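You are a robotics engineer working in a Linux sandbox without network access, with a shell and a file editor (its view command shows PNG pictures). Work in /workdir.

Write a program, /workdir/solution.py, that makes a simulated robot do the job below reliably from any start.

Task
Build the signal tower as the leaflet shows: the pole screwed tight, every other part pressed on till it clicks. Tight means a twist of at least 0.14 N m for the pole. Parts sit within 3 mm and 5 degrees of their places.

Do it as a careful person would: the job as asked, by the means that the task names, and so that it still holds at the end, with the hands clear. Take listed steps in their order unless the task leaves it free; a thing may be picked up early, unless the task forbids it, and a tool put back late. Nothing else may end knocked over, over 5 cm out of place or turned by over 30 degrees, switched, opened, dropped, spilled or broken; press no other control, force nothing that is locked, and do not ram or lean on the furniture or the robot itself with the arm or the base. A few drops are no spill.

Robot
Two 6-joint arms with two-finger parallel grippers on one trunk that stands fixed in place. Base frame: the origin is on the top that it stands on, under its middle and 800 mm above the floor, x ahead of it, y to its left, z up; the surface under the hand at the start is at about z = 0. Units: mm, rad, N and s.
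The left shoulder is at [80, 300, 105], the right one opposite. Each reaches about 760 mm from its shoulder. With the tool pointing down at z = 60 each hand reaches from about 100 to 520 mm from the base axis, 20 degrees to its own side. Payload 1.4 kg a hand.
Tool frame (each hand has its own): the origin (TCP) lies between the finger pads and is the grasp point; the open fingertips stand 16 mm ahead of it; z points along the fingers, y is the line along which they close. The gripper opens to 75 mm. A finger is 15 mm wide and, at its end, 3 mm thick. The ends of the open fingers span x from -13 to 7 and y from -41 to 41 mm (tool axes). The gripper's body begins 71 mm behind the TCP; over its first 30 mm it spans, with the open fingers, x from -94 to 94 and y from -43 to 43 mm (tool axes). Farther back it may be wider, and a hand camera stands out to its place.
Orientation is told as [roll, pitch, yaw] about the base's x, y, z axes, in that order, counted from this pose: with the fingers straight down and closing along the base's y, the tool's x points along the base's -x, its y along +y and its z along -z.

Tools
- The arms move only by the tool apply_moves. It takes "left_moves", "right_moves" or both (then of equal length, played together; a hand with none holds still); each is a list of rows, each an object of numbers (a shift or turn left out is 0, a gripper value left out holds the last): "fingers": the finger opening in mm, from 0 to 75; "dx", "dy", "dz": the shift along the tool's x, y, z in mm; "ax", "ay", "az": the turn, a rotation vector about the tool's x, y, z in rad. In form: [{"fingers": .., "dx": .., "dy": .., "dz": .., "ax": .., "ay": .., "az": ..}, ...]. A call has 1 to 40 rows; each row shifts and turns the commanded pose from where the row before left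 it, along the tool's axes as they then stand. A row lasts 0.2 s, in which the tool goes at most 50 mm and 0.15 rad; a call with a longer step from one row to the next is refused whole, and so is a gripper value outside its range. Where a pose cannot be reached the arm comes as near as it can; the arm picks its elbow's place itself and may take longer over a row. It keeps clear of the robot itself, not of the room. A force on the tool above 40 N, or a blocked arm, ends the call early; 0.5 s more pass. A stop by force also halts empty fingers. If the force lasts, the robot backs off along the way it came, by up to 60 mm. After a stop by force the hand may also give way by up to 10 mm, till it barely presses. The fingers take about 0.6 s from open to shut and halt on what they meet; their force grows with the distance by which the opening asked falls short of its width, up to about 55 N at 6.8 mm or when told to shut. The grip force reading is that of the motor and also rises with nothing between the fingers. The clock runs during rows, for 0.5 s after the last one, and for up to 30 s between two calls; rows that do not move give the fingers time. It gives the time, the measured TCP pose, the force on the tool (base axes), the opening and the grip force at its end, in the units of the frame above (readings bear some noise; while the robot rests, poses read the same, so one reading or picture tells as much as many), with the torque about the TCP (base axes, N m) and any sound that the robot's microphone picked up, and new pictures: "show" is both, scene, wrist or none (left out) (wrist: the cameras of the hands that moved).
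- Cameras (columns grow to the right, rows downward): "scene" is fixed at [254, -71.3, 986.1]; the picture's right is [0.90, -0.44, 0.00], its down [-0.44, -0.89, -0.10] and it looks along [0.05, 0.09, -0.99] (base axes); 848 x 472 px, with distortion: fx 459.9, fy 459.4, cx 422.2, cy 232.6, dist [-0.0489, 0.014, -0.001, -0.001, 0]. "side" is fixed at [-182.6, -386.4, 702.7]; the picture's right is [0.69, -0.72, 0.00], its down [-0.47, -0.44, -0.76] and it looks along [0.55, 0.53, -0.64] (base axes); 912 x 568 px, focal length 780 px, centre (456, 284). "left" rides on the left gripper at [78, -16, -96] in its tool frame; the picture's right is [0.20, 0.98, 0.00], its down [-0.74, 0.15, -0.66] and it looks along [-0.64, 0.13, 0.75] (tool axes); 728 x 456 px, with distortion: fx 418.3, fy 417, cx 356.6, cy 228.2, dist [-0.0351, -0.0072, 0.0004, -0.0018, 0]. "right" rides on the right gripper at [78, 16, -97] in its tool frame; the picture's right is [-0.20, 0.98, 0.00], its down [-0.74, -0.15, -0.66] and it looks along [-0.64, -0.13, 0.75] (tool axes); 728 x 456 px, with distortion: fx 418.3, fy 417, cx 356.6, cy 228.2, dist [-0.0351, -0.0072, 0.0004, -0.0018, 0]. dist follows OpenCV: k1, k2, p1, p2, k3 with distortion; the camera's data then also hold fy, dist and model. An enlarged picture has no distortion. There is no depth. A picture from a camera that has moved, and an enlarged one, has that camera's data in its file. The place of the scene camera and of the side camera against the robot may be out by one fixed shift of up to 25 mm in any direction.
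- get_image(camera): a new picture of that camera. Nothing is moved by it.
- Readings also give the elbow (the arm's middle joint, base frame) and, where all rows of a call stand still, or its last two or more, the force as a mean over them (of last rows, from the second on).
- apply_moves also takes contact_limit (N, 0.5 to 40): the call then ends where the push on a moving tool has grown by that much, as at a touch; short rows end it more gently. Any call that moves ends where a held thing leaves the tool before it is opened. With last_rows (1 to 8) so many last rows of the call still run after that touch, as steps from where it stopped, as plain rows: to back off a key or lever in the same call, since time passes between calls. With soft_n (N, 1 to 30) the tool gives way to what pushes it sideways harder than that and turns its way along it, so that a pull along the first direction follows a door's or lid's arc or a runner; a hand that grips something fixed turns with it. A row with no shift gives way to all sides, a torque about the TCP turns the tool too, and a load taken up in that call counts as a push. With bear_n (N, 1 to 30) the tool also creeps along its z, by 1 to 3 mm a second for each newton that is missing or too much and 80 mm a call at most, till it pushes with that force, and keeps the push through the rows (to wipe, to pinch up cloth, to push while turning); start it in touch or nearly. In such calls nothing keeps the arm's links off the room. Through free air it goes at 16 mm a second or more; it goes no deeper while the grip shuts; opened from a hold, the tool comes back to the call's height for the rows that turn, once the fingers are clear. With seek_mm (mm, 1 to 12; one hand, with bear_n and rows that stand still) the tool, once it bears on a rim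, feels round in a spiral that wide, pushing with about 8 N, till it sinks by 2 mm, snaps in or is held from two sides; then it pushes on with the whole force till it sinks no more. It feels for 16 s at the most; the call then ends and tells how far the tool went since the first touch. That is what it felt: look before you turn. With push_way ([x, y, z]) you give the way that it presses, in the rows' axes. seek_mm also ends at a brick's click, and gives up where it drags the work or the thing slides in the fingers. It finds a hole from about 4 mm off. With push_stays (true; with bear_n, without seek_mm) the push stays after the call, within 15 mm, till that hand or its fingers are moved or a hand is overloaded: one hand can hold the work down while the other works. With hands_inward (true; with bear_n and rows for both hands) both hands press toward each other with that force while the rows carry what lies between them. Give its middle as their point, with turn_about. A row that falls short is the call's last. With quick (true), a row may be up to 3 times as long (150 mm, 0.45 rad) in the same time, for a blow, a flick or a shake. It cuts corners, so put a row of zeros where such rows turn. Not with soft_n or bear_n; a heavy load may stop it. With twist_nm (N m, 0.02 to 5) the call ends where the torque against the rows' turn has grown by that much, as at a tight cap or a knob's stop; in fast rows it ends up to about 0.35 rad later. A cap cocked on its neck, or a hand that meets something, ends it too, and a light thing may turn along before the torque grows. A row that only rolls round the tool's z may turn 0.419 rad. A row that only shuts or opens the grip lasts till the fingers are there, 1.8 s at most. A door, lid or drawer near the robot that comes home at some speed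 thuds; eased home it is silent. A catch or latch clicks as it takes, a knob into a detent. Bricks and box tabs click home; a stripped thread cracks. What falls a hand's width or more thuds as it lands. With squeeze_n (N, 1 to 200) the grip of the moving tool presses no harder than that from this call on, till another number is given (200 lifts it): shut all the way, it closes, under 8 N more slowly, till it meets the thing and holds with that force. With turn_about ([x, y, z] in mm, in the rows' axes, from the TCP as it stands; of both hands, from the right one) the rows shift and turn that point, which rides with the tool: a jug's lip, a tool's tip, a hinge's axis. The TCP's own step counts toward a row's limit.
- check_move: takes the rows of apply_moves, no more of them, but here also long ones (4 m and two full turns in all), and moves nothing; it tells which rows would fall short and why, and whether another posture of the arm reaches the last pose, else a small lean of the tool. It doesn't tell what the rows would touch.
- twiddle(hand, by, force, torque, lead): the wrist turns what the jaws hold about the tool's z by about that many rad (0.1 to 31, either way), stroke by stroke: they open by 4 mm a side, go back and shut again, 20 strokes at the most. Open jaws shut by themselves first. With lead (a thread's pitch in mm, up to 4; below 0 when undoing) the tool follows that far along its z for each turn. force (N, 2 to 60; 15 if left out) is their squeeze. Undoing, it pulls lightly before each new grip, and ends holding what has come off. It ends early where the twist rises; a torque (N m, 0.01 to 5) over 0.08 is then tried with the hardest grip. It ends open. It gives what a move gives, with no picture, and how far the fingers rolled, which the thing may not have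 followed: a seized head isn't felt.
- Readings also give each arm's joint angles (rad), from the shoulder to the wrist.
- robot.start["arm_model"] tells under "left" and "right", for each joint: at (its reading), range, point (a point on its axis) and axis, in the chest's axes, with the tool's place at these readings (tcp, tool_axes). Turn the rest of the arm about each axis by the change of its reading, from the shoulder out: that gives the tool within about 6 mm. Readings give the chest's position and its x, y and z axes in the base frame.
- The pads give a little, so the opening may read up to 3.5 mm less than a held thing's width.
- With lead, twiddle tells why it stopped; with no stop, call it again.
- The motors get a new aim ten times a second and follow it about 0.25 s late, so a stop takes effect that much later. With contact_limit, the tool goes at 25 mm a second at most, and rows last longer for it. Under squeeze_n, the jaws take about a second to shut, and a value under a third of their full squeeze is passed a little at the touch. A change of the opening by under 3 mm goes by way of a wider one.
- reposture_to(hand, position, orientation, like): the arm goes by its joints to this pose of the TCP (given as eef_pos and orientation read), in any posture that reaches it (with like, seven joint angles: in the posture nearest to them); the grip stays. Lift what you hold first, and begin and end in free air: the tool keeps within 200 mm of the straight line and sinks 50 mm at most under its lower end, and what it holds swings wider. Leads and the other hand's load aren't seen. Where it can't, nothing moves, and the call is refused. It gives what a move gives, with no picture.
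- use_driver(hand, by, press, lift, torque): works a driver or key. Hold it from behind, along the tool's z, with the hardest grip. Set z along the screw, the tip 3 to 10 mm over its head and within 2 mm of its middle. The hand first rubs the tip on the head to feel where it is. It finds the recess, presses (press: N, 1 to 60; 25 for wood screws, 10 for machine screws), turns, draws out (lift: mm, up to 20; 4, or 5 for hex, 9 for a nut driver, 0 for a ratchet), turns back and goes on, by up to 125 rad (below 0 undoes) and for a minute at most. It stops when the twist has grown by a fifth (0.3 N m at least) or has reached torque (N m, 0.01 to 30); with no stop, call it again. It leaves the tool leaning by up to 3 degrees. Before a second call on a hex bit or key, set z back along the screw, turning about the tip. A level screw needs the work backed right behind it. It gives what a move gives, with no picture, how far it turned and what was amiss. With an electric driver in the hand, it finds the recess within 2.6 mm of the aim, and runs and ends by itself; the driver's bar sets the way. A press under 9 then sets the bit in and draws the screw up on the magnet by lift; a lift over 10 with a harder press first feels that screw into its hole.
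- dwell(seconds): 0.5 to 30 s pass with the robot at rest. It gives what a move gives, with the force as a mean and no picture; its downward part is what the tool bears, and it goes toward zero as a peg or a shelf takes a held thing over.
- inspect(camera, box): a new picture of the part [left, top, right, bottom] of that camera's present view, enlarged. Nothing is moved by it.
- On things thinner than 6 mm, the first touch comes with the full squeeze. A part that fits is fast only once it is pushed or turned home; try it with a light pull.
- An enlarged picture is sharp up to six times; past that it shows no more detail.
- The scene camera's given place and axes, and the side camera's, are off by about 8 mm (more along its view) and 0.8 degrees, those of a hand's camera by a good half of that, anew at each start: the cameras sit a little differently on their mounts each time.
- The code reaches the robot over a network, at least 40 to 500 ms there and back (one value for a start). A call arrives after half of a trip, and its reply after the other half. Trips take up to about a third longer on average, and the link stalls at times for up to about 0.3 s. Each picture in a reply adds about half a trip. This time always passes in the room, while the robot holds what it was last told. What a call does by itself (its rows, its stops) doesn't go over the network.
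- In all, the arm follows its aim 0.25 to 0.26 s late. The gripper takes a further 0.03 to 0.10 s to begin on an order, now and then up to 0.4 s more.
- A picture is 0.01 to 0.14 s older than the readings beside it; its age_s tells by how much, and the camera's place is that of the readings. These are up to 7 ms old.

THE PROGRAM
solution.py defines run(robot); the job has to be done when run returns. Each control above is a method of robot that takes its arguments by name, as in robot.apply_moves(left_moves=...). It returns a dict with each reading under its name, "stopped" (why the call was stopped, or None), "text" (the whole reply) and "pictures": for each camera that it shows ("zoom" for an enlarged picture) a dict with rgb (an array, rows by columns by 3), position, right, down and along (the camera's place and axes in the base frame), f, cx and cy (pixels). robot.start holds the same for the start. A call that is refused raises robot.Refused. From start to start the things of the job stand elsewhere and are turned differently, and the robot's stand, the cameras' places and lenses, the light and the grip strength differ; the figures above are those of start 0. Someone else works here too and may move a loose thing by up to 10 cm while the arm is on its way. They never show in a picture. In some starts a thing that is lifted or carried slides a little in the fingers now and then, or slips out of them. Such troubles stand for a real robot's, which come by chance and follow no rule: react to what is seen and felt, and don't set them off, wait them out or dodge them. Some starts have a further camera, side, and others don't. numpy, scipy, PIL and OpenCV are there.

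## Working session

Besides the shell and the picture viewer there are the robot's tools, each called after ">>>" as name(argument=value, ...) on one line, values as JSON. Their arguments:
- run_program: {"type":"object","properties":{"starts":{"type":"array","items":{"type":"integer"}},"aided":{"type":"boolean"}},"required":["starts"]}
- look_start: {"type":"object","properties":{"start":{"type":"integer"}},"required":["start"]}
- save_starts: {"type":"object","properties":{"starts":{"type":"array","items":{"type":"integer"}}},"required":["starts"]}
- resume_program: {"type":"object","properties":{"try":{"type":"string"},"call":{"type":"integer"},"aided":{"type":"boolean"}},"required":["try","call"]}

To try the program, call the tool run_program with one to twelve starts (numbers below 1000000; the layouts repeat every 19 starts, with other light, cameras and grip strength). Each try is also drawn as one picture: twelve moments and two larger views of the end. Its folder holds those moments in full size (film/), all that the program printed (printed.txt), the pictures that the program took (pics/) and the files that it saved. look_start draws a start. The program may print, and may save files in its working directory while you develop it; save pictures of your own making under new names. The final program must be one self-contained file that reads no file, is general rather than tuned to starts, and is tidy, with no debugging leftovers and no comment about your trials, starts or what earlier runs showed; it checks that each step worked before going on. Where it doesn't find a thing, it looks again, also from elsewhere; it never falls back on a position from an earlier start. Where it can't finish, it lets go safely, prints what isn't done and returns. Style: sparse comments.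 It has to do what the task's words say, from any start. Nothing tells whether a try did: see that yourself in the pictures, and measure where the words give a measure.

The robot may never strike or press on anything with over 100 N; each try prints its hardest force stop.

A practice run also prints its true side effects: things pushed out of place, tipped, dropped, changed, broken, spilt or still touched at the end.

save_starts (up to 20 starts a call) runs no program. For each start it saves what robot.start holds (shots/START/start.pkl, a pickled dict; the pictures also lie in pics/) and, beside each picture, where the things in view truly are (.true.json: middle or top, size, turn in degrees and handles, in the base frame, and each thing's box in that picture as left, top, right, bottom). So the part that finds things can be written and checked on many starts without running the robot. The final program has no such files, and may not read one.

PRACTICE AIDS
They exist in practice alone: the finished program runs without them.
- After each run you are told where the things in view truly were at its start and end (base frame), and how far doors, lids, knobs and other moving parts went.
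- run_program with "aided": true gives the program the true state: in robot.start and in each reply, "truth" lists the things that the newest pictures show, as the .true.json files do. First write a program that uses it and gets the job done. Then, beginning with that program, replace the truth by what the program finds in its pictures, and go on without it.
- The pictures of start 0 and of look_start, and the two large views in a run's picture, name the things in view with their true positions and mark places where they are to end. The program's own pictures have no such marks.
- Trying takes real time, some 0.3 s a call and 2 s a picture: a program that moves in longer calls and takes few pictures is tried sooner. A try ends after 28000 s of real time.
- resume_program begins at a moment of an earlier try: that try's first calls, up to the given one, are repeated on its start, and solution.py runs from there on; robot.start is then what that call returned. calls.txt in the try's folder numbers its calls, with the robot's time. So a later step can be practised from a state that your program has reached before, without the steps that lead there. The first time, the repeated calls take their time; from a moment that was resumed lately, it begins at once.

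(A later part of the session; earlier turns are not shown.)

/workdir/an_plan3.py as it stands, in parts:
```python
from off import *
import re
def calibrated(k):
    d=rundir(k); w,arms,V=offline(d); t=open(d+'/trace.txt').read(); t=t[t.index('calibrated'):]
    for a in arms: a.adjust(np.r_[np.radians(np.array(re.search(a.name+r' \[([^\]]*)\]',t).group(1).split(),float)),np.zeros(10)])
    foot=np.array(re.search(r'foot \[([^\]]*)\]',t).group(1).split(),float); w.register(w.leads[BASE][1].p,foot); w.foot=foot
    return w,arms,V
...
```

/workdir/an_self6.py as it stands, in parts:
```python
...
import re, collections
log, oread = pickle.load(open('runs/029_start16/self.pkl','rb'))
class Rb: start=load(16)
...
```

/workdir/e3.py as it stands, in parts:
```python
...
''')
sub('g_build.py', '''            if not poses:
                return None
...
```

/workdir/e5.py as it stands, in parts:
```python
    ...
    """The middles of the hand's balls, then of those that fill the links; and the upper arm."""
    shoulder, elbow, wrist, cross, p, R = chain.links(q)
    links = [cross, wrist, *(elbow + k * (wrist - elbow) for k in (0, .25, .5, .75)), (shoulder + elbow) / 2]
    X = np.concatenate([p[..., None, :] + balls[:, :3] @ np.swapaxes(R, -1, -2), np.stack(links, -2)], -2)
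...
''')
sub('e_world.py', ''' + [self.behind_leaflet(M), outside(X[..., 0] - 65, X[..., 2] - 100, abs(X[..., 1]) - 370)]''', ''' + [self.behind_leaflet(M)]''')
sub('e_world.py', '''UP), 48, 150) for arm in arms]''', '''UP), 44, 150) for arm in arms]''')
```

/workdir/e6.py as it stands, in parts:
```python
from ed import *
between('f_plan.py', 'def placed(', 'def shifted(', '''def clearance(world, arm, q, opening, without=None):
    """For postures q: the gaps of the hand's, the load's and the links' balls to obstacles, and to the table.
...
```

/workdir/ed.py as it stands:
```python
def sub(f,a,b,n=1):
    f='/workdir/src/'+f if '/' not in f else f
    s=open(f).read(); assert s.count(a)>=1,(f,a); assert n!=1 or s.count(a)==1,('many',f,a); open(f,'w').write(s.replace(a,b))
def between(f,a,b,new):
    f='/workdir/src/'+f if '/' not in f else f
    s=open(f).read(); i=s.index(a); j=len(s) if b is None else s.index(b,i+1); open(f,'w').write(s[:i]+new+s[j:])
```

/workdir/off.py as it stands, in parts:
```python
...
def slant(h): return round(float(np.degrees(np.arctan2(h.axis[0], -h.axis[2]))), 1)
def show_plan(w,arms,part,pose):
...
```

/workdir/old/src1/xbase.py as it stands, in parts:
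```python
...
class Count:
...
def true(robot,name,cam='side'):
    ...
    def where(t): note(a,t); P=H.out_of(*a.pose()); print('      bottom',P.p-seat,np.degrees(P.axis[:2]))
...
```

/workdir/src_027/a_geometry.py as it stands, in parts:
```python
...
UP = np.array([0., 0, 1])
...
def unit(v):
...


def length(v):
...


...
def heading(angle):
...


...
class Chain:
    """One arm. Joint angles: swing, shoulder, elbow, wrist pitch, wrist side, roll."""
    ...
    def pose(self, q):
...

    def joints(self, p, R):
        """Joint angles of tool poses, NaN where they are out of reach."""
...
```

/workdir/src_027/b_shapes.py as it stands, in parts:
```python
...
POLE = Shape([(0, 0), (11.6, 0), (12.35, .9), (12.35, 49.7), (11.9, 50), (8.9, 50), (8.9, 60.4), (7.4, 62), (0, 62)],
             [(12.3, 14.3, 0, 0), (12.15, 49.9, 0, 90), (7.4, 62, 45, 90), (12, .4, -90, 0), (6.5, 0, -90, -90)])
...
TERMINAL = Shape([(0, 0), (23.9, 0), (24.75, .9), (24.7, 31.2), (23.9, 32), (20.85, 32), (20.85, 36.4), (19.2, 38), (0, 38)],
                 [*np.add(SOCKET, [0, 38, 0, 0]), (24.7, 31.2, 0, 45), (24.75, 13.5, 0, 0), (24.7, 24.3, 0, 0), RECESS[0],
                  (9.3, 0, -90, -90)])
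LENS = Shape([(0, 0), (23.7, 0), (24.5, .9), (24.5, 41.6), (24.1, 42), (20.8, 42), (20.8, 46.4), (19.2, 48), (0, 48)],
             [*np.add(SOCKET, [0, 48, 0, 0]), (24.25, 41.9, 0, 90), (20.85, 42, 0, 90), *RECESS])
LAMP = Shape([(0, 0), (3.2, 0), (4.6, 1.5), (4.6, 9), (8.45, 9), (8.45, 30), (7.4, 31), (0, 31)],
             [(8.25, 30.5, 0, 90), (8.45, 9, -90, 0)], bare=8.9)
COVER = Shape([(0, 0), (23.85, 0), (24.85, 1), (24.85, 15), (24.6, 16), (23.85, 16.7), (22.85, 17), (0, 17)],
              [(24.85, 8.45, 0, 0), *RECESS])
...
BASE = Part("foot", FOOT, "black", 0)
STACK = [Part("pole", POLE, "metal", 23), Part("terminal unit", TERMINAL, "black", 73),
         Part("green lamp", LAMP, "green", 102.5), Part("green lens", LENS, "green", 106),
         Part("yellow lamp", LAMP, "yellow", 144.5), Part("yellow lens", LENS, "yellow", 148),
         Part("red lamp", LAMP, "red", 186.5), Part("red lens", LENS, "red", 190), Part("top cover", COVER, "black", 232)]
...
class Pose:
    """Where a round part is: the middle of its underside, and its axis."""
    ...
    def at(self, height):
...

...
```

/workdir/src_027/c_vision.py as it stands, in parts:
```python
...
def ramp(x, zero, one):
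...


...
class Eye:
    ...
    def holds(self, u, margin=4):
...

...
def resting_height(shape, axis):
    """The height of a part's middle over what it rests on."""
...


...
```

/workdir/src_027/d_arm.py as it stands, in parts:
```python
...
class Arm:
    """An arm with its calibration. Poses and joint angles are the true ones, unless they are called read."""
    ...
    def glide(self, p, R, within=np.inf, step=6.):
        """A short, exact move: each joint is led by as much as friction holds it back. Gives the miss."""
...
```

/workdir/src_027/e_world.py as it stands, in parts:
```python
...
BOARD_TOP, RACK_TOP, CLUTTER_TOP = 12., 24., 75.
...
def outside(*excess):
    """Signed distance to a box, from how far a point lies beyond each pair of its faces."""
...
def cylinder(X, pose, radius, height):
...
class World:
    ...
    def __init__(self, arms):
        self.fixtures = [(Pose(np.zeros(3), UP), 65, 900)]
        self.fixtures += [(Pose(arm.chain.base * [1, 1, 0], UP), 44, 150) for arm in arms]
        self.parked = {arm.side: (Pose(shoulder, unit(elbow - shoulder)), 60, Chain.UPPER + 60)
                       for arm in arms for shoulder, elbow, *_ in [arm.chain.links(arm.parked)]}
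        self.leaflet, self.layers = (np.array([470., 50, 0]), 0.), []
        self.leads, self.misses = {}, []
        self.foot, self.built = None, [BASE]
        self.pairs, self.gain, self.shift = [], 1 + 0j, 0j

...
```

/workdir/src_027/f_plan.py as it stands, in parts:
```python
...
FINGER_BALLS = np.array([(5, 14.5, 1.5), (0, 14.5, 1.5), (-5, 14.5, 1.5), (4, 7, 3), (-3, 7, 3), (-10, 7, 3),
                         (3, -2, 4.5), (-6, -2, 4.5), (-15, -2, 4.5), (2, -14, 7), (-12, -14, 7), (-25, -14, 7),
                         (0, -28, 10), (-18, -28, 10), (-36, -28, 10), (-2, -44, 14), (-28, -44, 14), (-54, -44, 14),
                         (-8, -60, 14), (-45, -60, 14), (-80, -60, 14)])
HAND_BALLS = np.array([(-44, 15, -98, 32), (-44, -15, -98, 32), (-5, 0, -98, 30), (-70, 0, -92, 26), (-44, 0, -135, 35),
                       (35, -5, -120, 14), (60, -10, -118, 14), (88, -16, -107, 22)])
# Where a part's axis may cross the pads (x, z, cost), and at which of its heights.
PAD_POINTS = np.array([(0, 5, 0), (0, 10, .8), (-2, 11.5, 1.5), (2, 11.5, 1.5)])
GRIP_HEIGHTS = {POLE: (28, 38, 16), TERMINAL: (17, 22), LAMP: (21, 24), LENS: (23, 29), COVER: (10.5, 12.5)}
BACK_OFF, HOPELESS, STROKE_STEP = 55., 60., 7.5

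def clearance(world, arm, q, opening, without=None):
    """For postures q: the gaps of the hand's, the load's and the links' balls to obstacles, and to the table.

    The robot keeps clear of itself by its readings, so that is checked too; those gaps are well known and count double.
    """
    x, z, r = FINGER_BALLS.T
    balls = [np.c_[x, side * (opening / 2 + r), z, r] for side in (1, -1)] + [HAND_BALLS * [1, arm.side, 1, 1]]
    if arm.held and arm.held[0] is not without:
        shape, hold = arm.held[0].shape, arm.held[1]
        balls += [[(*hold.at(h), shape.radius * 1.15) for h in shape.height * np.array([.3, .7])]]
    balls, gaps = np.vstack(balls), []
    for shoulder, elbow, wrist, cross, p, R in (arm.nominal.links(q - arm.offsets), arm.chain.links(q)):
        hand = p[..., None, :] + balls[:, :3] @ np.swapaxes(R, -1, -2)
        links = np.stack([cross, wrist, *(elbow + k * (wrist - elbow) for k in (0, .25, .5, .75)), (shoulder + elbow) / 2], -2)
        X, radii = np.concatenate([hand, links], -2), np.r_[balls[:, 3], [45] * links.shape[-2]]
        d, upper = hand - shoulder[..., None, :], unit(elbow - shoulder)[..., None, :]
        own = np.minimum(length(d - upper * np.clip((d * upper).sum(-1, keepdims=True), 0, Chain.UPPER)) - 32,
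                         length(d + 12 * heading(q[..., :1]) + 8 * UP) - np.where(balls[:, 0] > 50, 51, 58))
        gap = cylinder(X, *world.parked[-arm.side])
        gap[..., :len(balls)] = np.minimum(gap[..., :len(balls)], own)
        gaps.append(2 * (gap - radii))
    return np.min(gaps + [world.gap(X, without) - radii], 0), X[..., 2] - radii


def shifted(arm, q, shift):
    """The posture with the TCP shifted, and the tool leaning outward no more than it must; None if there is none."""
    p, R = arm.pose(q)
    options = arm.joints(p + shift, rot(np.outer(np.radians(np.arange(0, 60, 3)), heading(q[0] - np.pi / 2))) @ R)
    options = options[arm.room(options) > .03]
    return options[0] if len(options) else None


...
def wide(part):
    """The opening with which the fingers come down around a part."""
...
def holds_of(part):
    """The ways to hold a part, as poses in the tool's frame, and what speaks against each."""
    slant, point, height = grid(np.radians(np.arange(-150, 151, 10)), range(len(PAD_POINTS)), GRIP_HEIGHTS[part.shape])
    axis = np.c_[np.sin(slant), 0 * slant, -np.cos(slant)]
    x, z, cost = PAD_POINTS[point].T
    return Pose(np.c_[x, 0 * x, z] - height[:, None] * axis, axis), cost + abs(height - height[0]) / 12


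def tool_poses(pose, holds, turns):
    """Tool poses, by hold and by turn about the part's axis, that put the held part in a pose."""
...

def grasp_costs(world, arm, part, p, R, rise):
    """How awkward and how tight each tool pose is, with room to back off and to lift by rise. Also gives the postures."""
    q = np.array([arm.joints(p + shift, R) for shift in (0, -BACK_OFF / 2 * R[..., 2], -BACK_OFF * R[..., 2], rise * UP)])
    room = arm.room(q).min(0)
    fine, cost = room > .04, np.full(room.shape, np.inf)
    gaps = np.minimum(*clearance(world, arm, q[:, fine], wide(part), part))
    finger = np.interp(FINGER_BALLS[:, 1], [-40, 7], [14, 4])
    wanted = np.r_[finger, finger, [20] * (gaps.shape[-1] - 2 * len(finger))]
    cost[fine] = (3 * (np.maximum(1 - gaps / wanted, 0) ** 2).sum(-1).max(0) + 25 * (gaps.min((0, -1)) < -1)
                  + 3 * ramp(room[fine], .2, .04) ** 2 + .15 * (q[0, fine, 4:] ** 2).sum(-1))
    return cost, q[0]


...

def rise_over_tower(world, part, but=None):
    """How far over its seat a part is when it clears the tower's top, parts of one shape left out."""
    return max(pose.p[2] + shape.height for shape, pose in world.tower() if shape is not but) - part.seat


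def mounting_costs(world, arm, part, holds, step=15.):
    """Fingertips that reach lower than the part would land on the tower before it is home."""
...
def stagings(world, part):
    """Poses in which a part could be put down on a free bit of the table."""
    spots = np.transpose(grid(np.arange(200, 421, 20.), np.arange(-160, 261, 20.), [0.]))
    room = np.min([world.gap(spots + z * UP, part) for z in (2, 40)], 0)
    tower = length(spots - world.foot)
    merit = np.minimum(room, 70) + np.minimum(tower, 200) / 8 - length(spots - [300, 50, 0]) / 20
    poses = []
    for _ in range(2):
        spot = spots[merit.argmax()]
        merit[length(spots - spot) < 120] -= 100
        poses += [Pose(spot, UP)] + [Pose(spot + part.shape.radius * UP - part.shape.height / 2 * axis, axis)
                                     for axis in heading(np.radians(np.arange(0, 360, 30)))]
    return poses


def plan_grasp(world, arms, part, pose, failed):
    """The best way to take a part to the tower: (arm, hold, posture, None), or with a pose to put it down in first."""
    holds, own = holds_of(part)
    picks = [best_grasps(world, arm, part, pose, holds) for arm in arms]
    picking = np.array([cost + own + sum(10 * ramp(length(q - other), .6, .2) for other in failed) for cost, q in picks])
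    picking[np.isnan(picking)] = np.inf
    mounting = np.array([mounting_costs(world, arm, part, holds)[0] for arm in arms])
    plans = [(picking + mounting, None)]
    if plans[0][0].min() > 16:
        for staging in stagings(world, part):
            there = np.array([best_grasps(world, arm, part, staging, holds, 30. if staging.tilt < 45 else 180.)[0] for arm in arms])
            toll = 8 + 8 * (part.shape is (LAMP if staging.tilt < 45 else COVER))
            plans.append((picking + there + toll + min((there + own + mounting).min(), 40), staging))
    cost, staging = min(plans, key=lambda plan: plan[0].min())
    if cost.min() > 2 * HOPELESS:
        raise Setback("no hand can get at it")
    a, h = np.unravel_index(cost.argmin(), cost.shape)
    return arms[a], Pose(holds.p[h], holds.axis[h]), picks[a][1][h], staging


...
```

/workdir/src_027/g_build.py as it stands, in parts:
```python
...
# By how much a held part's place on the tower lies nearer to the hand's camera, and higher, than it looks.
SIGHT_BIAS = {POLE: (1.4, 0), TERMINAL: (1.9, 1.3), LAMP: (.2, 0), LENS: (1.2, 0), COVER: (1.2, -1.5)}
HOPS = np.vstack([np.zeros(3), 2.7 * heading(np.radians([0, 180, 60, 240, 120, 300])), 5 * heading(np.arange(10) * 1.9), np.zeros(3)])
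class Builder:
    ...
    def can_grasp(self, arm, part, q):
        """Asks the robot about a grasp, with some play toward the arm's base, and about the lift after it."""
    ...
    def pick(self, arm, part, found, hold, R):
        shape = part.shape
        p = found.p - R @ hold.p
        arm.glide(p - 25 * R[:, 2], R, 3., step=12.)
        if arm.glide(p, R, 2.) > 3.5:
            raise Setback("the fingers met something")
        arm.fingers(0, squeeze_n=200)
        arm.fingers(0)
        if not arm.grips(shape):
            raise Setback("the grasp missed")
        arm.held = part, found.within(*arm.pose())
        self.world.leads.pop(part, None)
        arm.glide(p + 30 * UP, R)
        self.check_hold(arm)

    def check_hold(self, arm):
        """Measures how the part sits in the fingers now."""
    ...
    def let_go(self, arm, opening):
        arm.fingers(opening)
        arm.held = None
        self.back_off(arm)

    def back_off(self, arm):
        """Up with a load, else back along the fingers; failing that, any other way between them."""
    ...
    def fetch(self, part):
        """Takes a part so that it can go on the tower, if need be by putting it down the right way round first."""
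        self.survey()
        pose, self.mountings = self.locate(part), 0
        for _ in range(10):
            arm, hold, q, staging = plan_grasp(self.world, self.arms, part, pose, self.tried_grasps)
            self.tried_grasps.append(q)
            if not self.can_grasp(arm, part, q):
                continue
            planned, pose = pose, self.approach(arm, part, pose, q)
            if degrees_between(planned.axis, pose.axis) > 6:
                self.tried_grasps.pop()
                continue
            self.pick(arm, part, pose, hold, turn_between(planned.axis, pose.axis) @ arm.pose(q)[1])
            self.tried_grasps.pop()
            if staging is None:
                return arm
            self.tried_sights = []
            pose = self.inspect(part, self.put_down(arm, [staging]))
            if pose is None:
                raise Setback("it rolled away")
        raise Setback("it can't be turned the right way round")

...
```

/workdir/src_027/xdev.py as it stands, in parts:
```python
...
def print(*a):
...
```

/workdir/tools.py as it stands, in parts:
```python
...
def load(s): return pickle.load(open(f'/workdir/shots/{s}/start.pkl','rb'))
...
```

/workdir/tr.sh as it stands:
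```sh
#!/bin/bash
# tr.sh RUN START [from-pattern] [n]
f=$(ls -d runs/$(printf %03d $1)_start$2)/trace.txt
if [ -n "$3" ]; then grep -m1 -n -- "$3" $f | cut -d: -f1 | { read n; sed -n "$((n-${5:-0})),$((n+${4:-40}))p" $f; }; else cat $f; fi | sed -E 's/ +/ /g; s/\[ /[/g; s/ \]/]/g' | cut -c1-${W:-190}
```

```bash
cd /workdir && export OMP_NUM_THREADS=1 OPENBLAS_NUM_THREADS=1 && cat > an_self7.py <<'EOF'
from off import *
import re, collections
log, oread = pickle.load(open('runs/029_start16/self.pkl','rb'))
class Rb: start=load(16)
arms=[Arm(Rb,'left'),Arm(Rb,'right')]; arm,other=arms
Q=[];Y=[];C=[]
for c,way,k,t in log:
    kind=0 if k is None else 2 if 'meet the other arm' in t else 1
    if k is None: Q.append(way[-1]);Y.append(0);C.append(c[1])
    elif k>0: Q+= [(way[k]+way[k-1])/2,way[k-1]]; Y+=[kind,0]; C+=[c[1]]*2
Q=np.array(Q);Y=np.array(Y);C=np.array(C)
sh,el,wr,cr,p,R=arm.nominal.links(Q)
x,z,r=FINGER_BALLS.T
balls=np.vstack([np.c_[x,s*(32+r),z,r] for s in (1,-1)]+[HAND_BALLS])
hand=p[:,None]+balls[:,:3]@np.swapaxes(R,-1,-2)
links=np.stack([cr,wr,*(el+k*(wr-el) for k in (0,.25,.5,.75))],-2)
X=np.concatenate([hand,links],1); rad0=np.r_[balls[:,3],[45]*6]
osh,oel,*_=other.nominal.links(oread)
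def seg(X,a,b):
    d=X-a; u=unit(b-a); return length(d-u*np.clip((d*u).sum(-1,keepdims=True),0,length(b-a)[...,None] if np.ndim(a)>1 else length(b-a)))
def parts(v):
    rad=rad0.copy(); rad[50:]=v[10]
    out=[]
    B=np.stack([X[...,0]-60-v[0],abs(X[...,1])-300,X[...,2]],-1)
    out.append(outside(abs(B[...,0])-v[1],abs(B[...,1])-v[2],B[...,2]-v[3])-rad)
    out.append(cylinder(X,Pose(np.zeros(3),UP),v[4],900)-rad)
    out.append(cylinder(X,Pose(np.zeros(3),UP),v[11],v[12])-rad)
    d=hand-sh[:,None]; up=unit(el-sh)[:,None]
    own=np.minimum(length(d-up*np.clip((d*up).sum(-1,keepdims=True),0,264))-32,length(d+12*heading(Q[:,:1])+8*UP)-np.where(balls[:,0]>50,51,58))-balls[:,3]
    out.append(np.c_[own,np.full((len(Q),6),99)])
    out.append(seg(X,osh,oel)-v[5]-rad)
    out.append(length(X-osh-v[6:9])-v[9]-rad)
    return np.stack(out,1)
v0=np.array([0,40,100,40,40,32,0,12,-8,58,45,50,50.])
def res(v):
    P=parts(v).min(2); body=P[:,:4].min(1); oth=P[:,4:].min(1)
    return np.r_[np.where(Y==1,np.minimum(body,oth+99),0),np.where(Y==2,oth,0),np.where(Y==0,np.minimum(P.min(1),0),0),(v-v0)*.05]
s=least_squares(res,v0,loss='soft_l1',f_scale=3); v=s.x; print(round(s.cost),v.round(1))
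P=parts(v); g=P.min((1,2))
for c in (-300,0,300):
  for y in (1,2,0):
    m=(C==c)&(Y==y)
    if m.any(): print(c,y,m.sum(),np.percentile(g[m],[0,5,25,50,75,95,100]).round(1),np.bincount(P[m].min(2).argmin(1),minlength=6))
for i in np.argsort(-g*(Y>0))[:10]:
    a,b=np.unravel_index(P[i].argmin(),P[i].shape); print(Y[i],np.degrees(Q[i]).round(),g[i].round(),a,b,'tcp',p[i].round())
EOF
python an_self7.py
```

```text
5092 [ -1.7  38.3 102.5  57.4 -68.   31.6  -2.2  -6.8   1.8  59.4  88.   48.3  65.4]
-300 1 114 [-11.4  -7.2  -1.6   0.6   3.1   8.2  11.2] [104   6   1   0   1   2]
-300 2 49 [-25.7  -5.9  -2.6   0.6   5.8  11.6  13.4] [10  0  0  0 23 16]
-300 0 179 [-24.7  -5.7  -0.7   2.2   6.9  12.3  34.8] [120   7   1   0  27  24]
0 1 68 [-11.9  -6.7  -2.9   3.2  15.3  35.   58.8] [ 0  7 61  0  0  0]
0 0 94 [-10.5  -5.1  -0.2   6.8  17.6  37.6  59.1] [ 0  8 85  1  0  0]
300 1 134 [-11.3  -9.   -5.7  -3.1  -0.1   5.4  10.1] [ 28   0   0 106   0   0]
300 0 142 [-10.   -7.6  -4.3  -1.6   1.2   7.7  17.7] [ 30   0   0 112   0   0]
1 [-87.  22.  81.  79.  32.  63.] 59.0 1 55 tcp [134. -37. 115.]
1 [-90.  -2. 113.  72.  -2.  -7.] 50.0 2 32 tcp [ 60.  96. 100.]
1 [-81. -14. 136.  33.  12.  77.] 38.0 2 30 tcp [96. 12. 55.]
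1 [-112.  -16.  136.   49.   35.  -39.] 37.0 2 41 tcp [98. 77. 91.]
1 [-84.   6. 111.  37. -35. -98.] 32.0 2 29 tcp [  43. -106.   98.]
1 [-96. -21. 130.  41.  14. -29.] 32.0 2 26 tcp [ 94.  38. 107.]
1 [-99. -14. 129.  51.  -4.  -5.] 27.0 2 11 tcp [18. 86. 68.]
1 [-76.  18. 104.  65.  -4.  59.] 22.0 2 21 tcp [85.  9. 42.]
1 [-72.  19. 121.  12. -33.  47.] 22.0 2 49 tcp [ 62. -92.  17.]
1 [-116.  -23.  146.   36.   26.  -46.] 21.0 2 11 tcp [64. 76. 57.]
```

```bash
cd /workdir && cat > /tmp/e.py <<'EOF'
from ed import *
between('f_plan.py', 'def clearance(', 'def shifted(', '''def place_balls(world, arm, links, balls):
    """Where the hand's balls and points on the links are, and how far that is from the robot's shoulders and upper arms."""
    shoulder, elbow, wrist, cross, p, R = links
    hand = p[..., None, :] + balls[:, :3] @ np.swapaxes(R, -1, -2)
    forearm = np.stack([cross, wrist, *(elbow + k * (wrist - elbow) for k in (0, .25, .5, .75)), (shoulder + elbow) / 2], -2)
    X, other = np.concatenate([hand, forearm], -2), world.parked[-arm.side]
    gap = np.minimum(cylinder(X, other, 38, Chain.UPPER + 60), length(X - other.p) - 60)
    d, upper = hand - shoulder[..., None, :], unit(elbow - shoulder)[..., None, :]
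    own = np.minimum(length(d - upper * np.clip((d * upper).sum(-1, keepdims=True), 0, Chain.UPPER)) - 32,
                     length(d + 12 * unit(shoulder - arm.chain.base)[..., None, :] + 8 * UP) - np.where(balls[:, 0] > 50, 51, 58))
    gap[..., :len(balls)] = np.minimum(gap[..., :len(balls)], own)
    return X, gap


def clearance(world, arm, q, opening, without=None):
    """For postures q: the gaps of the hand's, the load's and the links' balls to obstacles, and to the table.

    The robot keeps clear of itself, and of a box round each arm's base, by its readings. Those gaps count double.
    """
    x, z, r = FINGER_BALLS.T
    balls = [np.c_[x, side * (opening / 2 + r), z, r] for side in (1, -1)] + [HAND_BALLS * [1, arm.side, 1, 1]]
    if arm.held and arm.held[0] is not without:
        shape, hold = arm.held[0].shape, arm.held[1]
        balls += [[(*hold.at(h), shape.radius * 1.15) for h in shape.height * np.array([.3, .7])]]
    balls = np.vstack(balls)
    X, gap = place_balls(world, arm, arm.chain.links(q), balls)
    read, read_gap = place_balls(world, arm, arm.nominal.links(q - arm.offsets), balls)
    box = outside(*np.moveaxis(abs(abs(read) - abs(arm.nominal.base) * [1, 1, 0]) - BASE_BOX, -1, 0))
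    radii = np.r_[balls[:, 3], [45] * (X.shape[-2] - len(balls))]
    return np.minimum(2 * (np.min([gap, read_gap, box], 0) - radii), world.gap(X, without) - radii), X[..., 2] - radii


''')
sub('f_plan.py', "length(d + 12 * unit(shoulder - arm.chain.base)[..., None, :] + 8 * UP) - np.where(balls[:, 0] > 50, 51, 58))",
    "length(d + 12 * heading(q[..., :1]) + 8 * UP) - np.where(balls[:, 0] > 50, 51, 58))")
sub('f_plan.py', "def place_balls(world, arm, links, balls):", "def place_balls(chain, q, balls, other):")
sub('f_plan.py', "p, R = links\n", "p, R = chain.links(q)\n")
sub('f_plan.py', "X, other = np.concatenate([hand, forearm], -2), world.parked[-arm.side]", "X = np.concatenate([hand, forearm], -2)")
sub('f_plan.py', '''and how far that is from the robot's shoulders and upper arms."""''', '''and how far from its own upper arm and the other one."""''')
sub('f_plan.py', "place_balls(world, arm, arm.chain.links(q), balls)", "place_balls(arm.chain, q, balls, world.parked[-arm.side])")
sub('f_plan.py', "place_balls(world, arm, arm.nominal.links(q - arm.offsets), balls)", "place_balls(arm.nominal, q - arm.offsets, balls, world.parked[-arm.side])")
sub('f_plan.py', "# Where a part's axis", "BASE_BOX = np.array([40, 104, 59])\n# Where a part's axis")
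sub('f_plan.py', "LAMP: (21, 24), LENS: (23, 29), COVER: (10.5, 12.5)}", "LAMP: (21, 24, 15), LENS: (23, 29), COVER: (10.5, 12.5, 5.5)}")
sub('f_plan.py', "np.arange(-150, 151, 10)", "np.arange(-170, 181, 10)")
sub('e_world.py', "(Pose(shoulder, unit(elbow - shoulder)), 60, Chain.UPPER + 60)", "Pose(shoulder, unit(elbow - shoulder))")
sub('e_world.py', "UP), 44, 150)", "UP), 40, 150)")

between('f_plan.py', 'def grasp_costs(', 'def rise_over_tower(', '''def grasp_costs(world, arm, part, p, R, rise, floor=0.):
    """How awkward and how tight each tool pose is, with room to back off and to lift by rise. Also gives the postures."""
    q = np.array([arm.joints(p + shift, R) for shift in (0, -BACK_OFF / 2 * R[..., 2], -BACK_OFF * R[..., 2], rise * UP)])
    room = arm.room(q).min(0)
    fine, cost = room > .04, np.full(room.shape, np.inf)
    gaps, heights = clearance(world, arm, q[:, fine], wide(part), part)
    gaps = np.minimum(gaps, heights - floor)
    finger = np.interp(FINGER_BALLS[:, 1], [-40, 7], [14, 4])
    wanted = np.r_[finger, finger, [20] * (gaps.shape[-1] - 2 * len(finger))]
    cost[fine] = (3 * (np.maximum(1 - gaps / wanted, 0) ** 2).sum(-1).max(0) + 25 * (gaps.min((0, -1)) < -1)
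                  + 3 * ramp(room[fine], .2, .04) ** 2 + .15 * (q[0, fine, 4:] ** 2).sum(-1))
    return cost, q[0]


def best_grasps(world, arm, part, pose, holds, step=15., rise=30., failed=()):
    """For each hold of a part in a pose: the least cost, and the posture that has it. Postures that failed cost more.

    The fingers keep above the part's lowest point, as it may look higher over the table than it is.
    """
    floor = np.clip(pose.at(part.shape.height / 2)[2] - resting_height(part.shape, pose.axis), 0, BOARD_TOP)
    cost, q = grasp_costs(world, arm, part, *tool_poses(pose, holds, np.radians(np.arange(0, 360, step))), rise, floor)
    cost += sum(12 * ramp(length(np.nan_to_num(q) - other), .6, .2) for other in failed)
    return cost.min(1), q[np.arange(len(q)), cost.argmin(1)]


''')
sub('f_plan.py', '''        poses += [Pose(spot, UP)] + [Pose(spot + part.shape.radius * UP - part.shape.height / 2 * axis, axis)
                                     for axis in heading(np.radians(np.arange(0, 360, 30)))]
''', '''        poses += [Pose(spot + resting_height(part.shape, axis) * UP - part.shape.height / 2 * axis, axis)
                  for axis in (UP, -UP, *heading(np.radians(np.arange(0, 360, 30))))]
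''')
between('f_plan.py', '    picks = [best_grasps(', '    cost, staging = min(plans', '''    picks = [best_grasps(world, arm, part, pose, holds, failed=failed) for arm in arms]
    picking = np.array([cost + own for cost, _ in picks])
    mounting = finishing = np.array([mounting_costs(world, arm, part, holds)[0] for arm in arms])
    plans = [(picking + mounting, None)]
    if plans[0][0].min() > 16:
        places = stagings(world, part)
        there = np.array([[best_grasps(world, arm, part, place, holds, 30. if place.axis[2] else 180.)[0] for arm in arms]
                          for place in places])
        tolls = np.array([8 + 8 * (part.shape is (LAMP if place.axis[2] else COVER)) for place in places])
        for _ in range(2):
            staged = there + (tolls + (there + own + finishing).min((1, 2)))[:, None, None]
            finishing = np.minimum(mounting, staged.min(0))
        plans += zip(picking + staged, places)
''')
sub('g_build.py', "{POLE: (1.4, 0), TERMINAL: (1.9, 1.3), LAMP: (.2, 0), LENS: (1.2, 0), COVER: (1.2, -1.5)}", "{POLE: (1.5, 0), TERMINAL: (2., 1.3), LAMP: (.1, 0), LENS: (1.6, 0), COVER: (-1.3, -1.5)}")
sub('g_build.py', '''        if arm.glide(p, R, 2.) > 3.5:
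''', '''        if arm.glide(p, R, 2.) > 6 or (p - arm.pose()[0]) @ R[:, 2] > 3.5:
''')
sub('g_build.py', '''        arm.glide(p + 30 * UP, R)
        self.check_hold(arm)''', '''        self.back_off(arm)
        self.check_hold(arm)''')
sub('g_build.py', '''            if not self.can_grasp(arm, part, q):
                continue
''', '''            if not self.can_grasp(arm, part, q):
                self.tried_grasps.append(q)
                continue
''')
EOF
python /tmp/e.py && ./mk.sh src/xdev.py && cat see.py | head -30; cat lib.py | head -40
```

```text
# usage: see.py RUNDIR n1 n2 ... [-c cols] [-z scale]  -> v/see.png
import sys; from lib import *
def views(d):
    out=[]; f=open(d+'/views.pkl','rb')
    while True:
        try: out.append(pickle.load(f))
        except Exception: return out
def marks(d):
    out={}; f=open(d+'/marks.pkl','rb')
    while True:
        try: n,s,p,a=pickle.load(f); out.setdefault(n,[]).append((globals()[s],Pose(p,a)))
        except Exception: return out
def getview(rec):
    tag,pic,t,R,extra=rec; pic=dict(pic); pic['rgb']=cv2.imdecode(pic['rgb'],1); v=View(pic,t,R); v.extra=extra; v.tag=tag
    if 'pose' in extra:
        (p,Rt),o=extra['pose'],extra['opening']; v.blockers=[lambda X: in_fingers((X-p)@Rt,o,1.5)]
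    return v
def rundir(k): return glob.glob(f'/workdir/runs/{int(k):03d}_*')[0] if '_' not in str(k) else glob.glob('/workdir/runs/%03d_start%s'%(int(k.split('_')[0]),k.split('_')[1]))[0]
if __name__=='__main__':
    a=sys.argv[1:]; cols,z,plain=2,1.,False
    if '-c' in a: i=a.index('-c'); cols=int(a[i+1]); del a[i:i+2]
    if '-z' in a: i=a.index('-z'); z=float(a[i+1]); del a[i:i+2]
    if '-p' in a: a.remove('-p'); plain=True
    ims=[]
    for x in a:
        if x.startswith('r'): d=rundir(x[1:]); V,M=views(d),marks(d); name=x; continue
        n=int(x); v=getview(V[n]); im=v.rgb.copy()
        for sh,pose in ([] if plain else M.get(n,[])): draw(v,sh,pose,im)
        cv2.putText(im,f'{name} {n} {v.tag}',(4,18),0,.6,(255,0,255),2); ims.append(im)
    sheet(ims,cols,'/workdir/v/see.png',z)
import glob
for f in sorted(glob.glob('/workdir/src/[a-w]_*.py')): exec(compile(open(f).read(),f,'exec'),globals())
from tools import *
np.set_printoptions(precision=2,suppress=True,linewidth=170)
def draw(view,shape,pose,im=None,col=(0,255,255),z=1,step=None):
    im=cv2.resize(view.rgb,None,fx=z,fy=z,interpolation=cv2.INTER_CUBIC) if im is None else im
    X,T=view.outline(shape,pose,step or max(.5,5/view.scale(pose.p)/z)); X=X[view.sees(X)]
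    for u in view.project(X):
        x,y=np.round((u+.5)*z-.5).astype(int); im[max(y,0):y+2,max(x,0):x+2]=col
    return im
```

```bash
cd /workdir && export OMP_NUM_THREADS=1 OPENBLAS_NUM_THREADS=1 && python - <<'EOF'
from ed import *
sub('f_plan.py', "resting_height(part.shape, pose.axis), 0, BOARD_TOP)", "resting_height(part.shape, pose.axis), 0, 20)")
EOF
cat > an_flip.py <<'EOF'
from an_plan3 import *
import time
w,arms,V=calibrated('27_16'); print(w.foot)
def lay(shape,xy,axis): axis=np.array(axis,float); return Pose(np.r_[xy,resting_height(shape,axis)]-shape.height/2*axis,axis)
for n,xy,axis in [(5,(127,-261),-UP),(5,(148,-220),heading(np.array(2.2))),(0,(143,288),heading(np.array(-1.6))),(8,(350,80),-UP),(1,(350,80),-UP),(2,(350,80),-UP),(0,(350,80),-UP),(8,(350,80),heading(np.array(1.)))]:
    part=STACK[n]; w.built=[BASE]+STACK[:n]; pose=lay(part.shape,xy,axis)
    for k in range(3):
        t=time.time(); o=show_plan(w,arms,part,pose)
        if not o or o[3] is None: break
        print('     put cost',best_grasps(w,o[0],part,o[3],o[1])[0], f'{time.time()-t:.1f}s'); pose=o[3]
    print()
EOF
python an_flip.py
```

```text
[229.4  38.5   0. ]
yellow lens [ 127. -261.   24.] 180 right slant -140.0 [12.78  0.   -6.12] q [ 22.  12. 135.  73.   4.  -5.] pick [55.84] mount [inf] ('staging', array([388.  ,  79.22,  24.5 ]), array([0.5 , 0.87, 0.  ]))
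     put cost [0.33] 4.2s
yellow lens [400. 100.  24.] 90 left slant -70.0 [21.61  0.   12.87] q [-16.  35.  86.  64. -19.  75.] pick [0.4] mount [1.39] None

yellow lens [ 148. -220.   24.] 90 left slant 70.0 [-25.25   0.    21.42] q [-76.  44.  66.  46.  -5.  26.] pick [3.42] mount [4.79] None

pole [143. 288.  12.] 90 left slant -80.0 [39.42  0.   18.1 ] q [-37. -14. 145.  67.  -0. -56.] pick [72.98] mount [inf] ('staging', array([415.5 , 126.85,  12.35]), array([-0.5 , -0.87,  0.  ]))
     put cost [0.28] 7.8s
pole [400. 100.  12.] 90 left slant -60.0 [32.91  0.   29.  ] q [-49.  41.  83.  66.  28. -69.] pick [0.55] mount [3.46] None

top cover [350.  80.   8.] 180 right slant -140.0 [1.54 0.   7.29] q [ 36.  42.  86.  47.  40. -98.] pick [6.61] mount [inf] ('staging', array([395.75,  92.64,  24.85]), array([0.5 , 0.87, 0.  ]))
     put cost [0.29] 6.1s
top cover [400. 100.  25.] 90 left slant -80.0 [12.31  0.    7.17] q [-18.  21. 106.  41. -13.  78.] pick [0.28] mount [2.89] None

terminal unit [350.  80.  19.] 180 left slant 130.0 [-13.02   0.    -5.93] q [-39.  -3. 145. -11.   7.   6.] pick [2.03] mount [inf] ('staging', array([390.5 ,  83.55,  24.75]), array([0.5 , 0.87, 0.  ]))
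     put cost [4.32] 4.9s
terminal unit [400. 100.  25.] 90 left slant -70.0 [20.67  0.   12.52] q [-15.  36.  85.  64. -19.  74.] pick [0.61] mount [2.31] None

green lamp [350.  80.  16.] 180 left slant 130.0 [-13.49  -0.     1.86] q [-40.  -4. 146. -12.   7.   6.] pick [2.65] mount [inf] ('staging', array([392.25,  86.58,   8.45]), array([0.5 , 0.87, 0.  ]))
     put cost [14.08] 7.1s
green lamp [400. 100.   8.] 90 left slant -70.0 [17.73  0.   18.68] q [-15.  36.  86.  63. -19.  74.] pick [0.57] mount [1.54] None

pole [350.  80.  31.] 180 left slant 120.0 [-13.86   0.     2.  ] q [-40. -11. 152. -21.   9.   5.] pick [1.41] mount [inf] ('staging', array([384.5 ,  73.15,  12.35]), array([0.5 , 0.87, 0.  ]))
     put cost [0.82] 7.8s
pole [400. 100.  12.] 90 left slant 50.0 [-29.11   0.    34.43] q [ -18.   36.   84.   70.  -39. -106.] pick [3.43] mount [3.17] None

top cover [350.  80.  25.] 90 left slant -60.0 [10.83  0.   16.25] q [-17.  31.  96.  62. -29.  71.] pick [0.43] mount [1.54] None
```

```bash
cd /workdir && export OMP_NUM_THREADS=1 OPENBLAS_NUM_THREADS=1 && cat > an_corner.py <<'EOF'
from an_plan3 import *
w,arms,V=calibrated('27_16'); print([np.degrees(a.offsets) for a in arms])
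def lay(shape,xy,axis): axis=np.array(axis,float); return Pose(np.r_[xy,resting_height(shape,axis)]-shape.height/2*axis,axis)
def detail(arm,part,q):
    g,h=clearance(w,arm,q,wide(part),part); i=np.argsort(g)[:4]
    return 'q',np.degrees(q).round(),'tcp',arm.pose(q)[0].round(),'read',arm.nominal.pose(q-arm.offsets)[0].round(),'balls',i,g[i].round(),'low',h.argmin(),h.min().round(1),'room',arm.room(q).round(2)
for n,xy,axis in [(5,(127,-261),-UP),(5,(120,-259),-UP),(0,(143,288),heading(np.array(-1.6))),(0,(139,288),heading(np.array(-1.6)))]:
    part=STACK[n]; w.built=[BASE]+STACK[:n]; pose=lay(part.shape,xy,axis); holds,own=holds_of(part); print(part.name,xy)
    for arm in arms:
        c,q=best_grasps(w,arm,part,pose,holds)
        for h in np.argsort(c)[:3]:
            if np.isfinite(c[h]): print('  ',arm.name,c[h].round(1),slant(Pose(holds.p[h],holds.axis[h])),holds.p[h].round(),*detail(arm,part,q[h]))
print(*detail(arms[0],STACK[0],np.radians([-37,-13,144,67,24,38])))
EOF
python an_corner.py;  W=200 ./tr.sh 27 16 'q \[-37. -13. 144' 12 0 | grep -v survey
```

```text
[array([ 1.1, -0.1, -0.2, -0.2, -1.4, -1.9]), array([-1.5,  0.3, -0.1,  3.7,  3.3, -1.3])]
yellow lens (127, -261)
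   left 71.9 120.0 [-22.  -0.   0.] q [-70.  62.  44.  58. -59. -71.] tcp [ 136. -256.   29.] read [ 129. -251.   25.] balls [49 23 26 22] [-28.  -5.  -2.  -0.] low 49 -15.7 room 0.35
   left 81.7 120.0 [-27.  -0.  -3.] q [-70.  62.  45.  57. -59. -71.] tcp [ 136. -256.   23.] read [ 129. -251.   19.] balls [49 23 26  9] [-34.  -5.  -2.  -0.] low 49 -21.7 room 0.37
   left 83.2 -140.0 [ 21.   0. -11.] q [-68.  66.  40.  67. -40. 100.] tcp [ 135. -257.   27.] read [ 128. -254.   22.] balls [38 35 20 32] [-12.  -8.  -5.  -4.] low 41 7.1 room 0.28
   right 39.8 -150.0 [ 16.   0. -14.] q [ 12.   1. 140.  68.   6. -11.] tcp [ 134. -261.   28.] read [ 135. -266.   19.] balls [49 35 38 41] [-6.  0.  1.  2.] low 23 11.4 room 0.34
   right 42.1 -150.0 [13.  0. -8.] q [ 22.   1. 138.  70.   4.  -6.] tcp [ 134. -259.   34.] read [ 136. -261.   25.] balls [49 32 35 38] [-21.   3.   6.   7.] low 2 17.4 room 0.31
   right 42.3 -150.0 [ 9.  0. -8.] q [ 22.   0. 139.  71.   4.  -6.] tcp [ 131. -260.   36.] read [ 133. -262.   27.] balls [49 32 35 38] [-24.   5.   8.   9.] low 2 19.4 room 0.3
yellow lens (120, -259)
   left 256.3 -140.0 [17.  0. -6.] q [-68.  64.  44.  66. -39. 101.] tcp [ 128. -255.   33.] read [ 121. -252.   28.] balls [ 0  3  1 38] [-17. -12. -11.  -6.] low 20 13.1 room 0.27
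   left 273.8 -140.0 [ 21.   0. -11.] q [-68.  64.  45.  65. -39. 101.] tcp [ 128. -255.   27.] read [ 121. -252.   22.] balls [ 0  3 38  1] [-17. -12. -12. -11.] low 20 7.1 room 0.27
   left 326.5 -130.0 [20.  0. -3.] q [-67.  64.  50.  59. -50. 100.] tcp [ 129. -254.   31.] read [ 122. -252.   26.] balls [ 0 20  1  3] [-18. -18. -13. -12.] low 41 -5.9 room 0.28
   right 41.5 -150.0 [13.  0. -8.] q [ 24.   0. 139.  70.   4.  -8.] tcp [ 127. -257.   34.] read [ 129. -259.   25.] balls [49 32 35 38] [-21.   5.   6.   7.] low 2 17.4 room 0.31
   right 47.6 -150.0 [ 12.   0. -14.] q [ 24.  -0. 141.  69.   4.  -8.] tcp [ 124. -258.   30.] read [ 126. -260.   21.] balls [49 35 38 41] [-25.   2.   3.   4.] low 2 13.4 room 0.33
   right 49.0 -150.0 [ 16.   0. -14.] q [ 24.   1. 140.  68.   4.  -8.] tcp [ 127. -257.   28.] read [ 129. -259.   19.] balls [49 35 38 32] [-23.   0.   1.   2.] low 2 11.4 room 0.34
pole (143, 288)
   left 73.0 -80.0 [39.  0. 18.] q [-37. -14. 145.  67.  -0. -56.] tcp [146. 277.  23.] read [146. 283.  25.] balls [36 39 14  3] [-12.  -5.  -3.  -2.] low 2 1.3 room 0.37
   left 75.9 -70.0 [34.  0. 24.] q [-44.  -7. 144.  67.   5. -49.] tcp [146. 279.  23.] read [147. 284.  26.] balls [36 17 16  8] [-7. -7. -4. -2.] low 2 1.6 room 0.36
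   left 79.4 120.0 [-16.  -0.   4.] q [ 47.   2. 143.  68.  -9.  43.] tcp [146. 307.  23.] read [145. 309.  23.] balls [29 41 15 25] [-5. -5. -3. -2.] low 23 1.3 room 0.35
   right 107.0 50.0 [-27.   0.  36.] q [73. 53. 62. 27. 33. -8.] tcp [148. 275.  21.] read [133. 291.  27.] balls [36 27 26 39] [-11.  -6.  -4.  -4.] low 21 -3.5 room 0.67
   right 110.5 50.0 [-19.   0.  29.] q [73. 56. 57. 29. 32. -8.] tcp [148. 285.  21.] read [133. 301.  27.] balls [27 26 39 30] [-6. -4. -4. -3.] low 21 -3.5 room 0.58
   right 114.0 40.0 [-16.   0.  33.] q [ 74.  47.  78.   5.  30. -14.] tcp [147. 283.  20.] read [133. 299.  29.] balls [39 36 30 26] [-10.  -8.  -6.  -4.] low 21 -3.5 room 0.87
pole (139, 288)
   left 77.4 -70.0 [38.  0. 24.] q [-46.  -7. 144.  67.   4. -47.] tcp [141. 275.  22.] read [143. 281.  24.] balls [36 17 16 38] [-10.  -4.  -4.  -1.] low 2 0.3 room 0.37
   left 79.1 -60.0 [31.  0. 31.] q [-52.   2. 143.  68.   8. -41.] tcp [142. 277.  23.] read [143. 282.  26.] balls [16 38 36 11] [-8. -6. -3. -2.] low 2 1.3 room 0.35
   left 82.5 120.0 [-12.   0.   4.] q [ 48.   2. 143.  67.  -9.  41.] tcp [142. 310.  21.] read [140. 313.  21.] balls [15 28 29 17] [-5. -3. -2. -1.] low 23 -0.6 room 0.36
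   right 93.5 50.0 [-27.   0.  36.] q [74. 52. 63. 26. 32. -8.] tcp [144. 275.  21.] read [129. 291.  27.] balls [36 17 39 30] [-9. -5. -4. -3.] low 21 -3.5 room 0.68
   right 104.9 40.0 [-22.   0.  41.] q [ 74.  45.  83.   3.  30. -14.] tcp [143. 273.  20.] read [128. 288.  29.] balls [36 39 30 28] [-12.  -7.  -6.  -3.] low 21 -3.5 room 0.87
   right 122.5 50.0 [-31.  -0.  36.] q [74. 52. 65. 25. 32. -8.] tcp [142. 272.  19.] read [128. 288.  25.] balls [36 17 30 39] [-10.  -6.  -5.  -5.] low 21 -5.7 room 0.71
q [-37. -13. 144.  67.  24.  38.] tcp [147. 284.  31.] read [149. 288.  32.] balls [35 49 38 29] [-0.  2.  3.  7.] low 23 6.6 room 0.36
 plan pole 5.9s left slant 90.0 [-30. -0. 11.5] q [-37. -13. 144. 67. 24. 38.] pick [5.6] mount [inf] ('staging', array([415.5, 126.8, 12.3]), array([-0.5, -0.9, 0.]))
 #242 652s r make_way<can_grasp [86.6 -617.6 216.5] lag [-17 -2 -6 13 2 12] F [0.1, -0.3, 1.3] Mz -0.03 op 74.8 0.0 
 #245 658s l approach<fetch [148.1 256.4 78.3] lag [-9 -7 9 7 10 9] F [1.1, -0.9, 0.2] Mz -0.01 op 39.9 0.0 
 view 55 refind pole 0.9s [-7.2 -2.2 -4.6] turned 1.1 edges 0.56 like 0.56
 view 55 refind pole 1.6s [-6.9 -0.9 -6.6] turned 1.5 edges 0.61 like 0.61
 #248 664s l pick<fetch [138.4 273.9 44.9] lag [9 -1 0 -3 10 -8] F [0.4, -0.9, 0.9] Mz 0.03 op 39.9 0.1 
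 #249 666s l pick<fetch [138.1 285.4 26.2] lag [13 11 13 -21 14 -9] F [-0.2, -2.5, 6.0] Mz -0.05 op 39.9 0.1 
 #250 667s l pick<fetch [138.2 285.5 26.2] lag [11 3 9 -21 14 -6] F [-1.8, -1.9, 3.3] Mz -0.01 op 39.9 0.1 
 #251 668s l pick<fetch [138.2 285.4 26.3] lag [12 -4 12 -21 15 -2] F [-1.0, -1.5, 1.8] Mz -0.03 op 39.9 0.1 
 #252 669s l pick<fetch [138.6 285.6 26.2] lag [10 -3 11 -20 13 -1] F [-0.1, -0.9, 0.4] Mz 0.01 op 23.7 53.9 
 #253 671s l pick<fetch [138.6 285.6 26.2] lag [11 -1 10 -19 12 -3] F [0.4, -0.8, 0.8] Mz -0.01 op 23.7 54.1 
 #254 672s l pick<fetch [142.1 284.5 56.1] lag [3 -3 -6 9 9 -1] F [-0.9, -0.9, -1.7] Mz 0.0 op 23.7 53.5 
 view 56 refind pole 0.7s [-0.2 -0.3 1.1] turned 0.2 edges 0.22 like 0.22
```

```bash
cd /workdir && export OMP_NUM_THREADS=1 OPENBLAS_NUM_THREADS=1 && cat tools.py | head -40; cat > an_near.py <<'EOF'
from lib import *
import json
for s in range(19):
    T=json.load(open(f'shots/{s}/pics/000_scene.true.json'))
    T=T['things'] if isinstance(T,dict) else T
    out=[]
    for t in T:
        if any(k in t['name'] for k in ('pole','terminal','plug-in','lens','cover','foot')):
            c=t['centre']; d=outside(abs(c[0]-60)-40,abs(abs(c[1])-300)-104)
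            if d<100 or 'foot' in t['name']: out.append(f"{t['name']} {c} t{t['tilt']} d{d:.0f}")
    print(s,' | '.join(out))
EOF
python an_near.py
```

```text
import pickle, json, numpy as np, cv2
def load(s): return pickle.load(open(f'/workdir/shots/{s}/start.pkl','rb'))
def truth(s):
    out={}
    import glob
    for f in glob.glob(f'/workdir/shots/{s}/pics/*.true.json'):
        for t in json.load(open(f))['things']: out.setdefault(t['name'],t)
    return out
def sheet(ims,cols,name,scale=1):
    h=max(i.shape[0] for i in ims); w=max(i.shape[1] for i in ims)
    rows=(len(ims)+cols-1)//cols
    S=np.zeros((rows*h,cols*w,3),np.uint8)
    for k,i in enumerate(ims):
        S[k//cols*h:k//cols*h+i.shape[0],k%cols*w:k%cols*w+i.shape[1]]=i
    if scale!=1: S=cv2.resize(S,None,fx=scale,fy=scale,interpolation=cv2.INTER_AREA if scale<1 else cv2.INTER_CUBIC)
    cv2.imwrite(name,S[...,::-1])
0 tower foot [422.0, 96.0, 17.0] t0 d337
1 tower foot [275.0, 13.0, 17.0] t0 d253
2 tower foot [449.0, 74.0, 17.0] t0 d370
3 tower foot [249.0, -2.0, 17.0] t0 d245
4 tower foot [359.0, 126.0, 17.0] t0 d268
5 tower foot [224.0, 77.0, 17.0] t0 d172 | green lens [173.0, -129.0, 25.0] t90 d99
6 tower foot [236.0, -18.0, 17.0] t0 d224 | red plug-in lamp [183.0, 146.0, 16.0] t0 d97 | top cover [193.0, 195.0, 21.0] t0 d93
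7 tower foot [290.0, 73.0, 17.0] t0 d226
8 tower foot [240.0, 44.0, 17.0] t0 d207
9 tower foot [273.0, 16.0, 17.0] t0 d250 | pole [171.0, 171.0, 13.0] t90 d75
10 tower foot [385.0, 24.0, 17.0] t0 d333 | pole [176.0, 204.0, 12.0] t90 d76
11 tower foot [319.0, 33.0, 17.0] t0 d273
12 tower foot [387.0, 138.0, 17.0] t0 d293
13 tower foot [307.0, 42.0, 17.0] t0 d258
14 tower foot [275.0, 13.0, 17.0] t0 d253
15 tower foot [383.0, 10.0, 17.0] t0 d339
16 tower foot [227.0, 39.0, 17.0] t0 d202 | pole [139.0, 283.0, 12.0] t90 d39 | yellow lens [146.0, -220.0, 25.0] t90 d46
17 tower foot [290.0, 28.0, 17.0] t0 d254 | green plug-in lamp [186.0, 168.0, 28.0] t0 d90
18 tower foot [254.0, 109.0, 17.0] t0 d177 | green plug-in lamp [142.0, 218.0, 9.0] t90 d42
```

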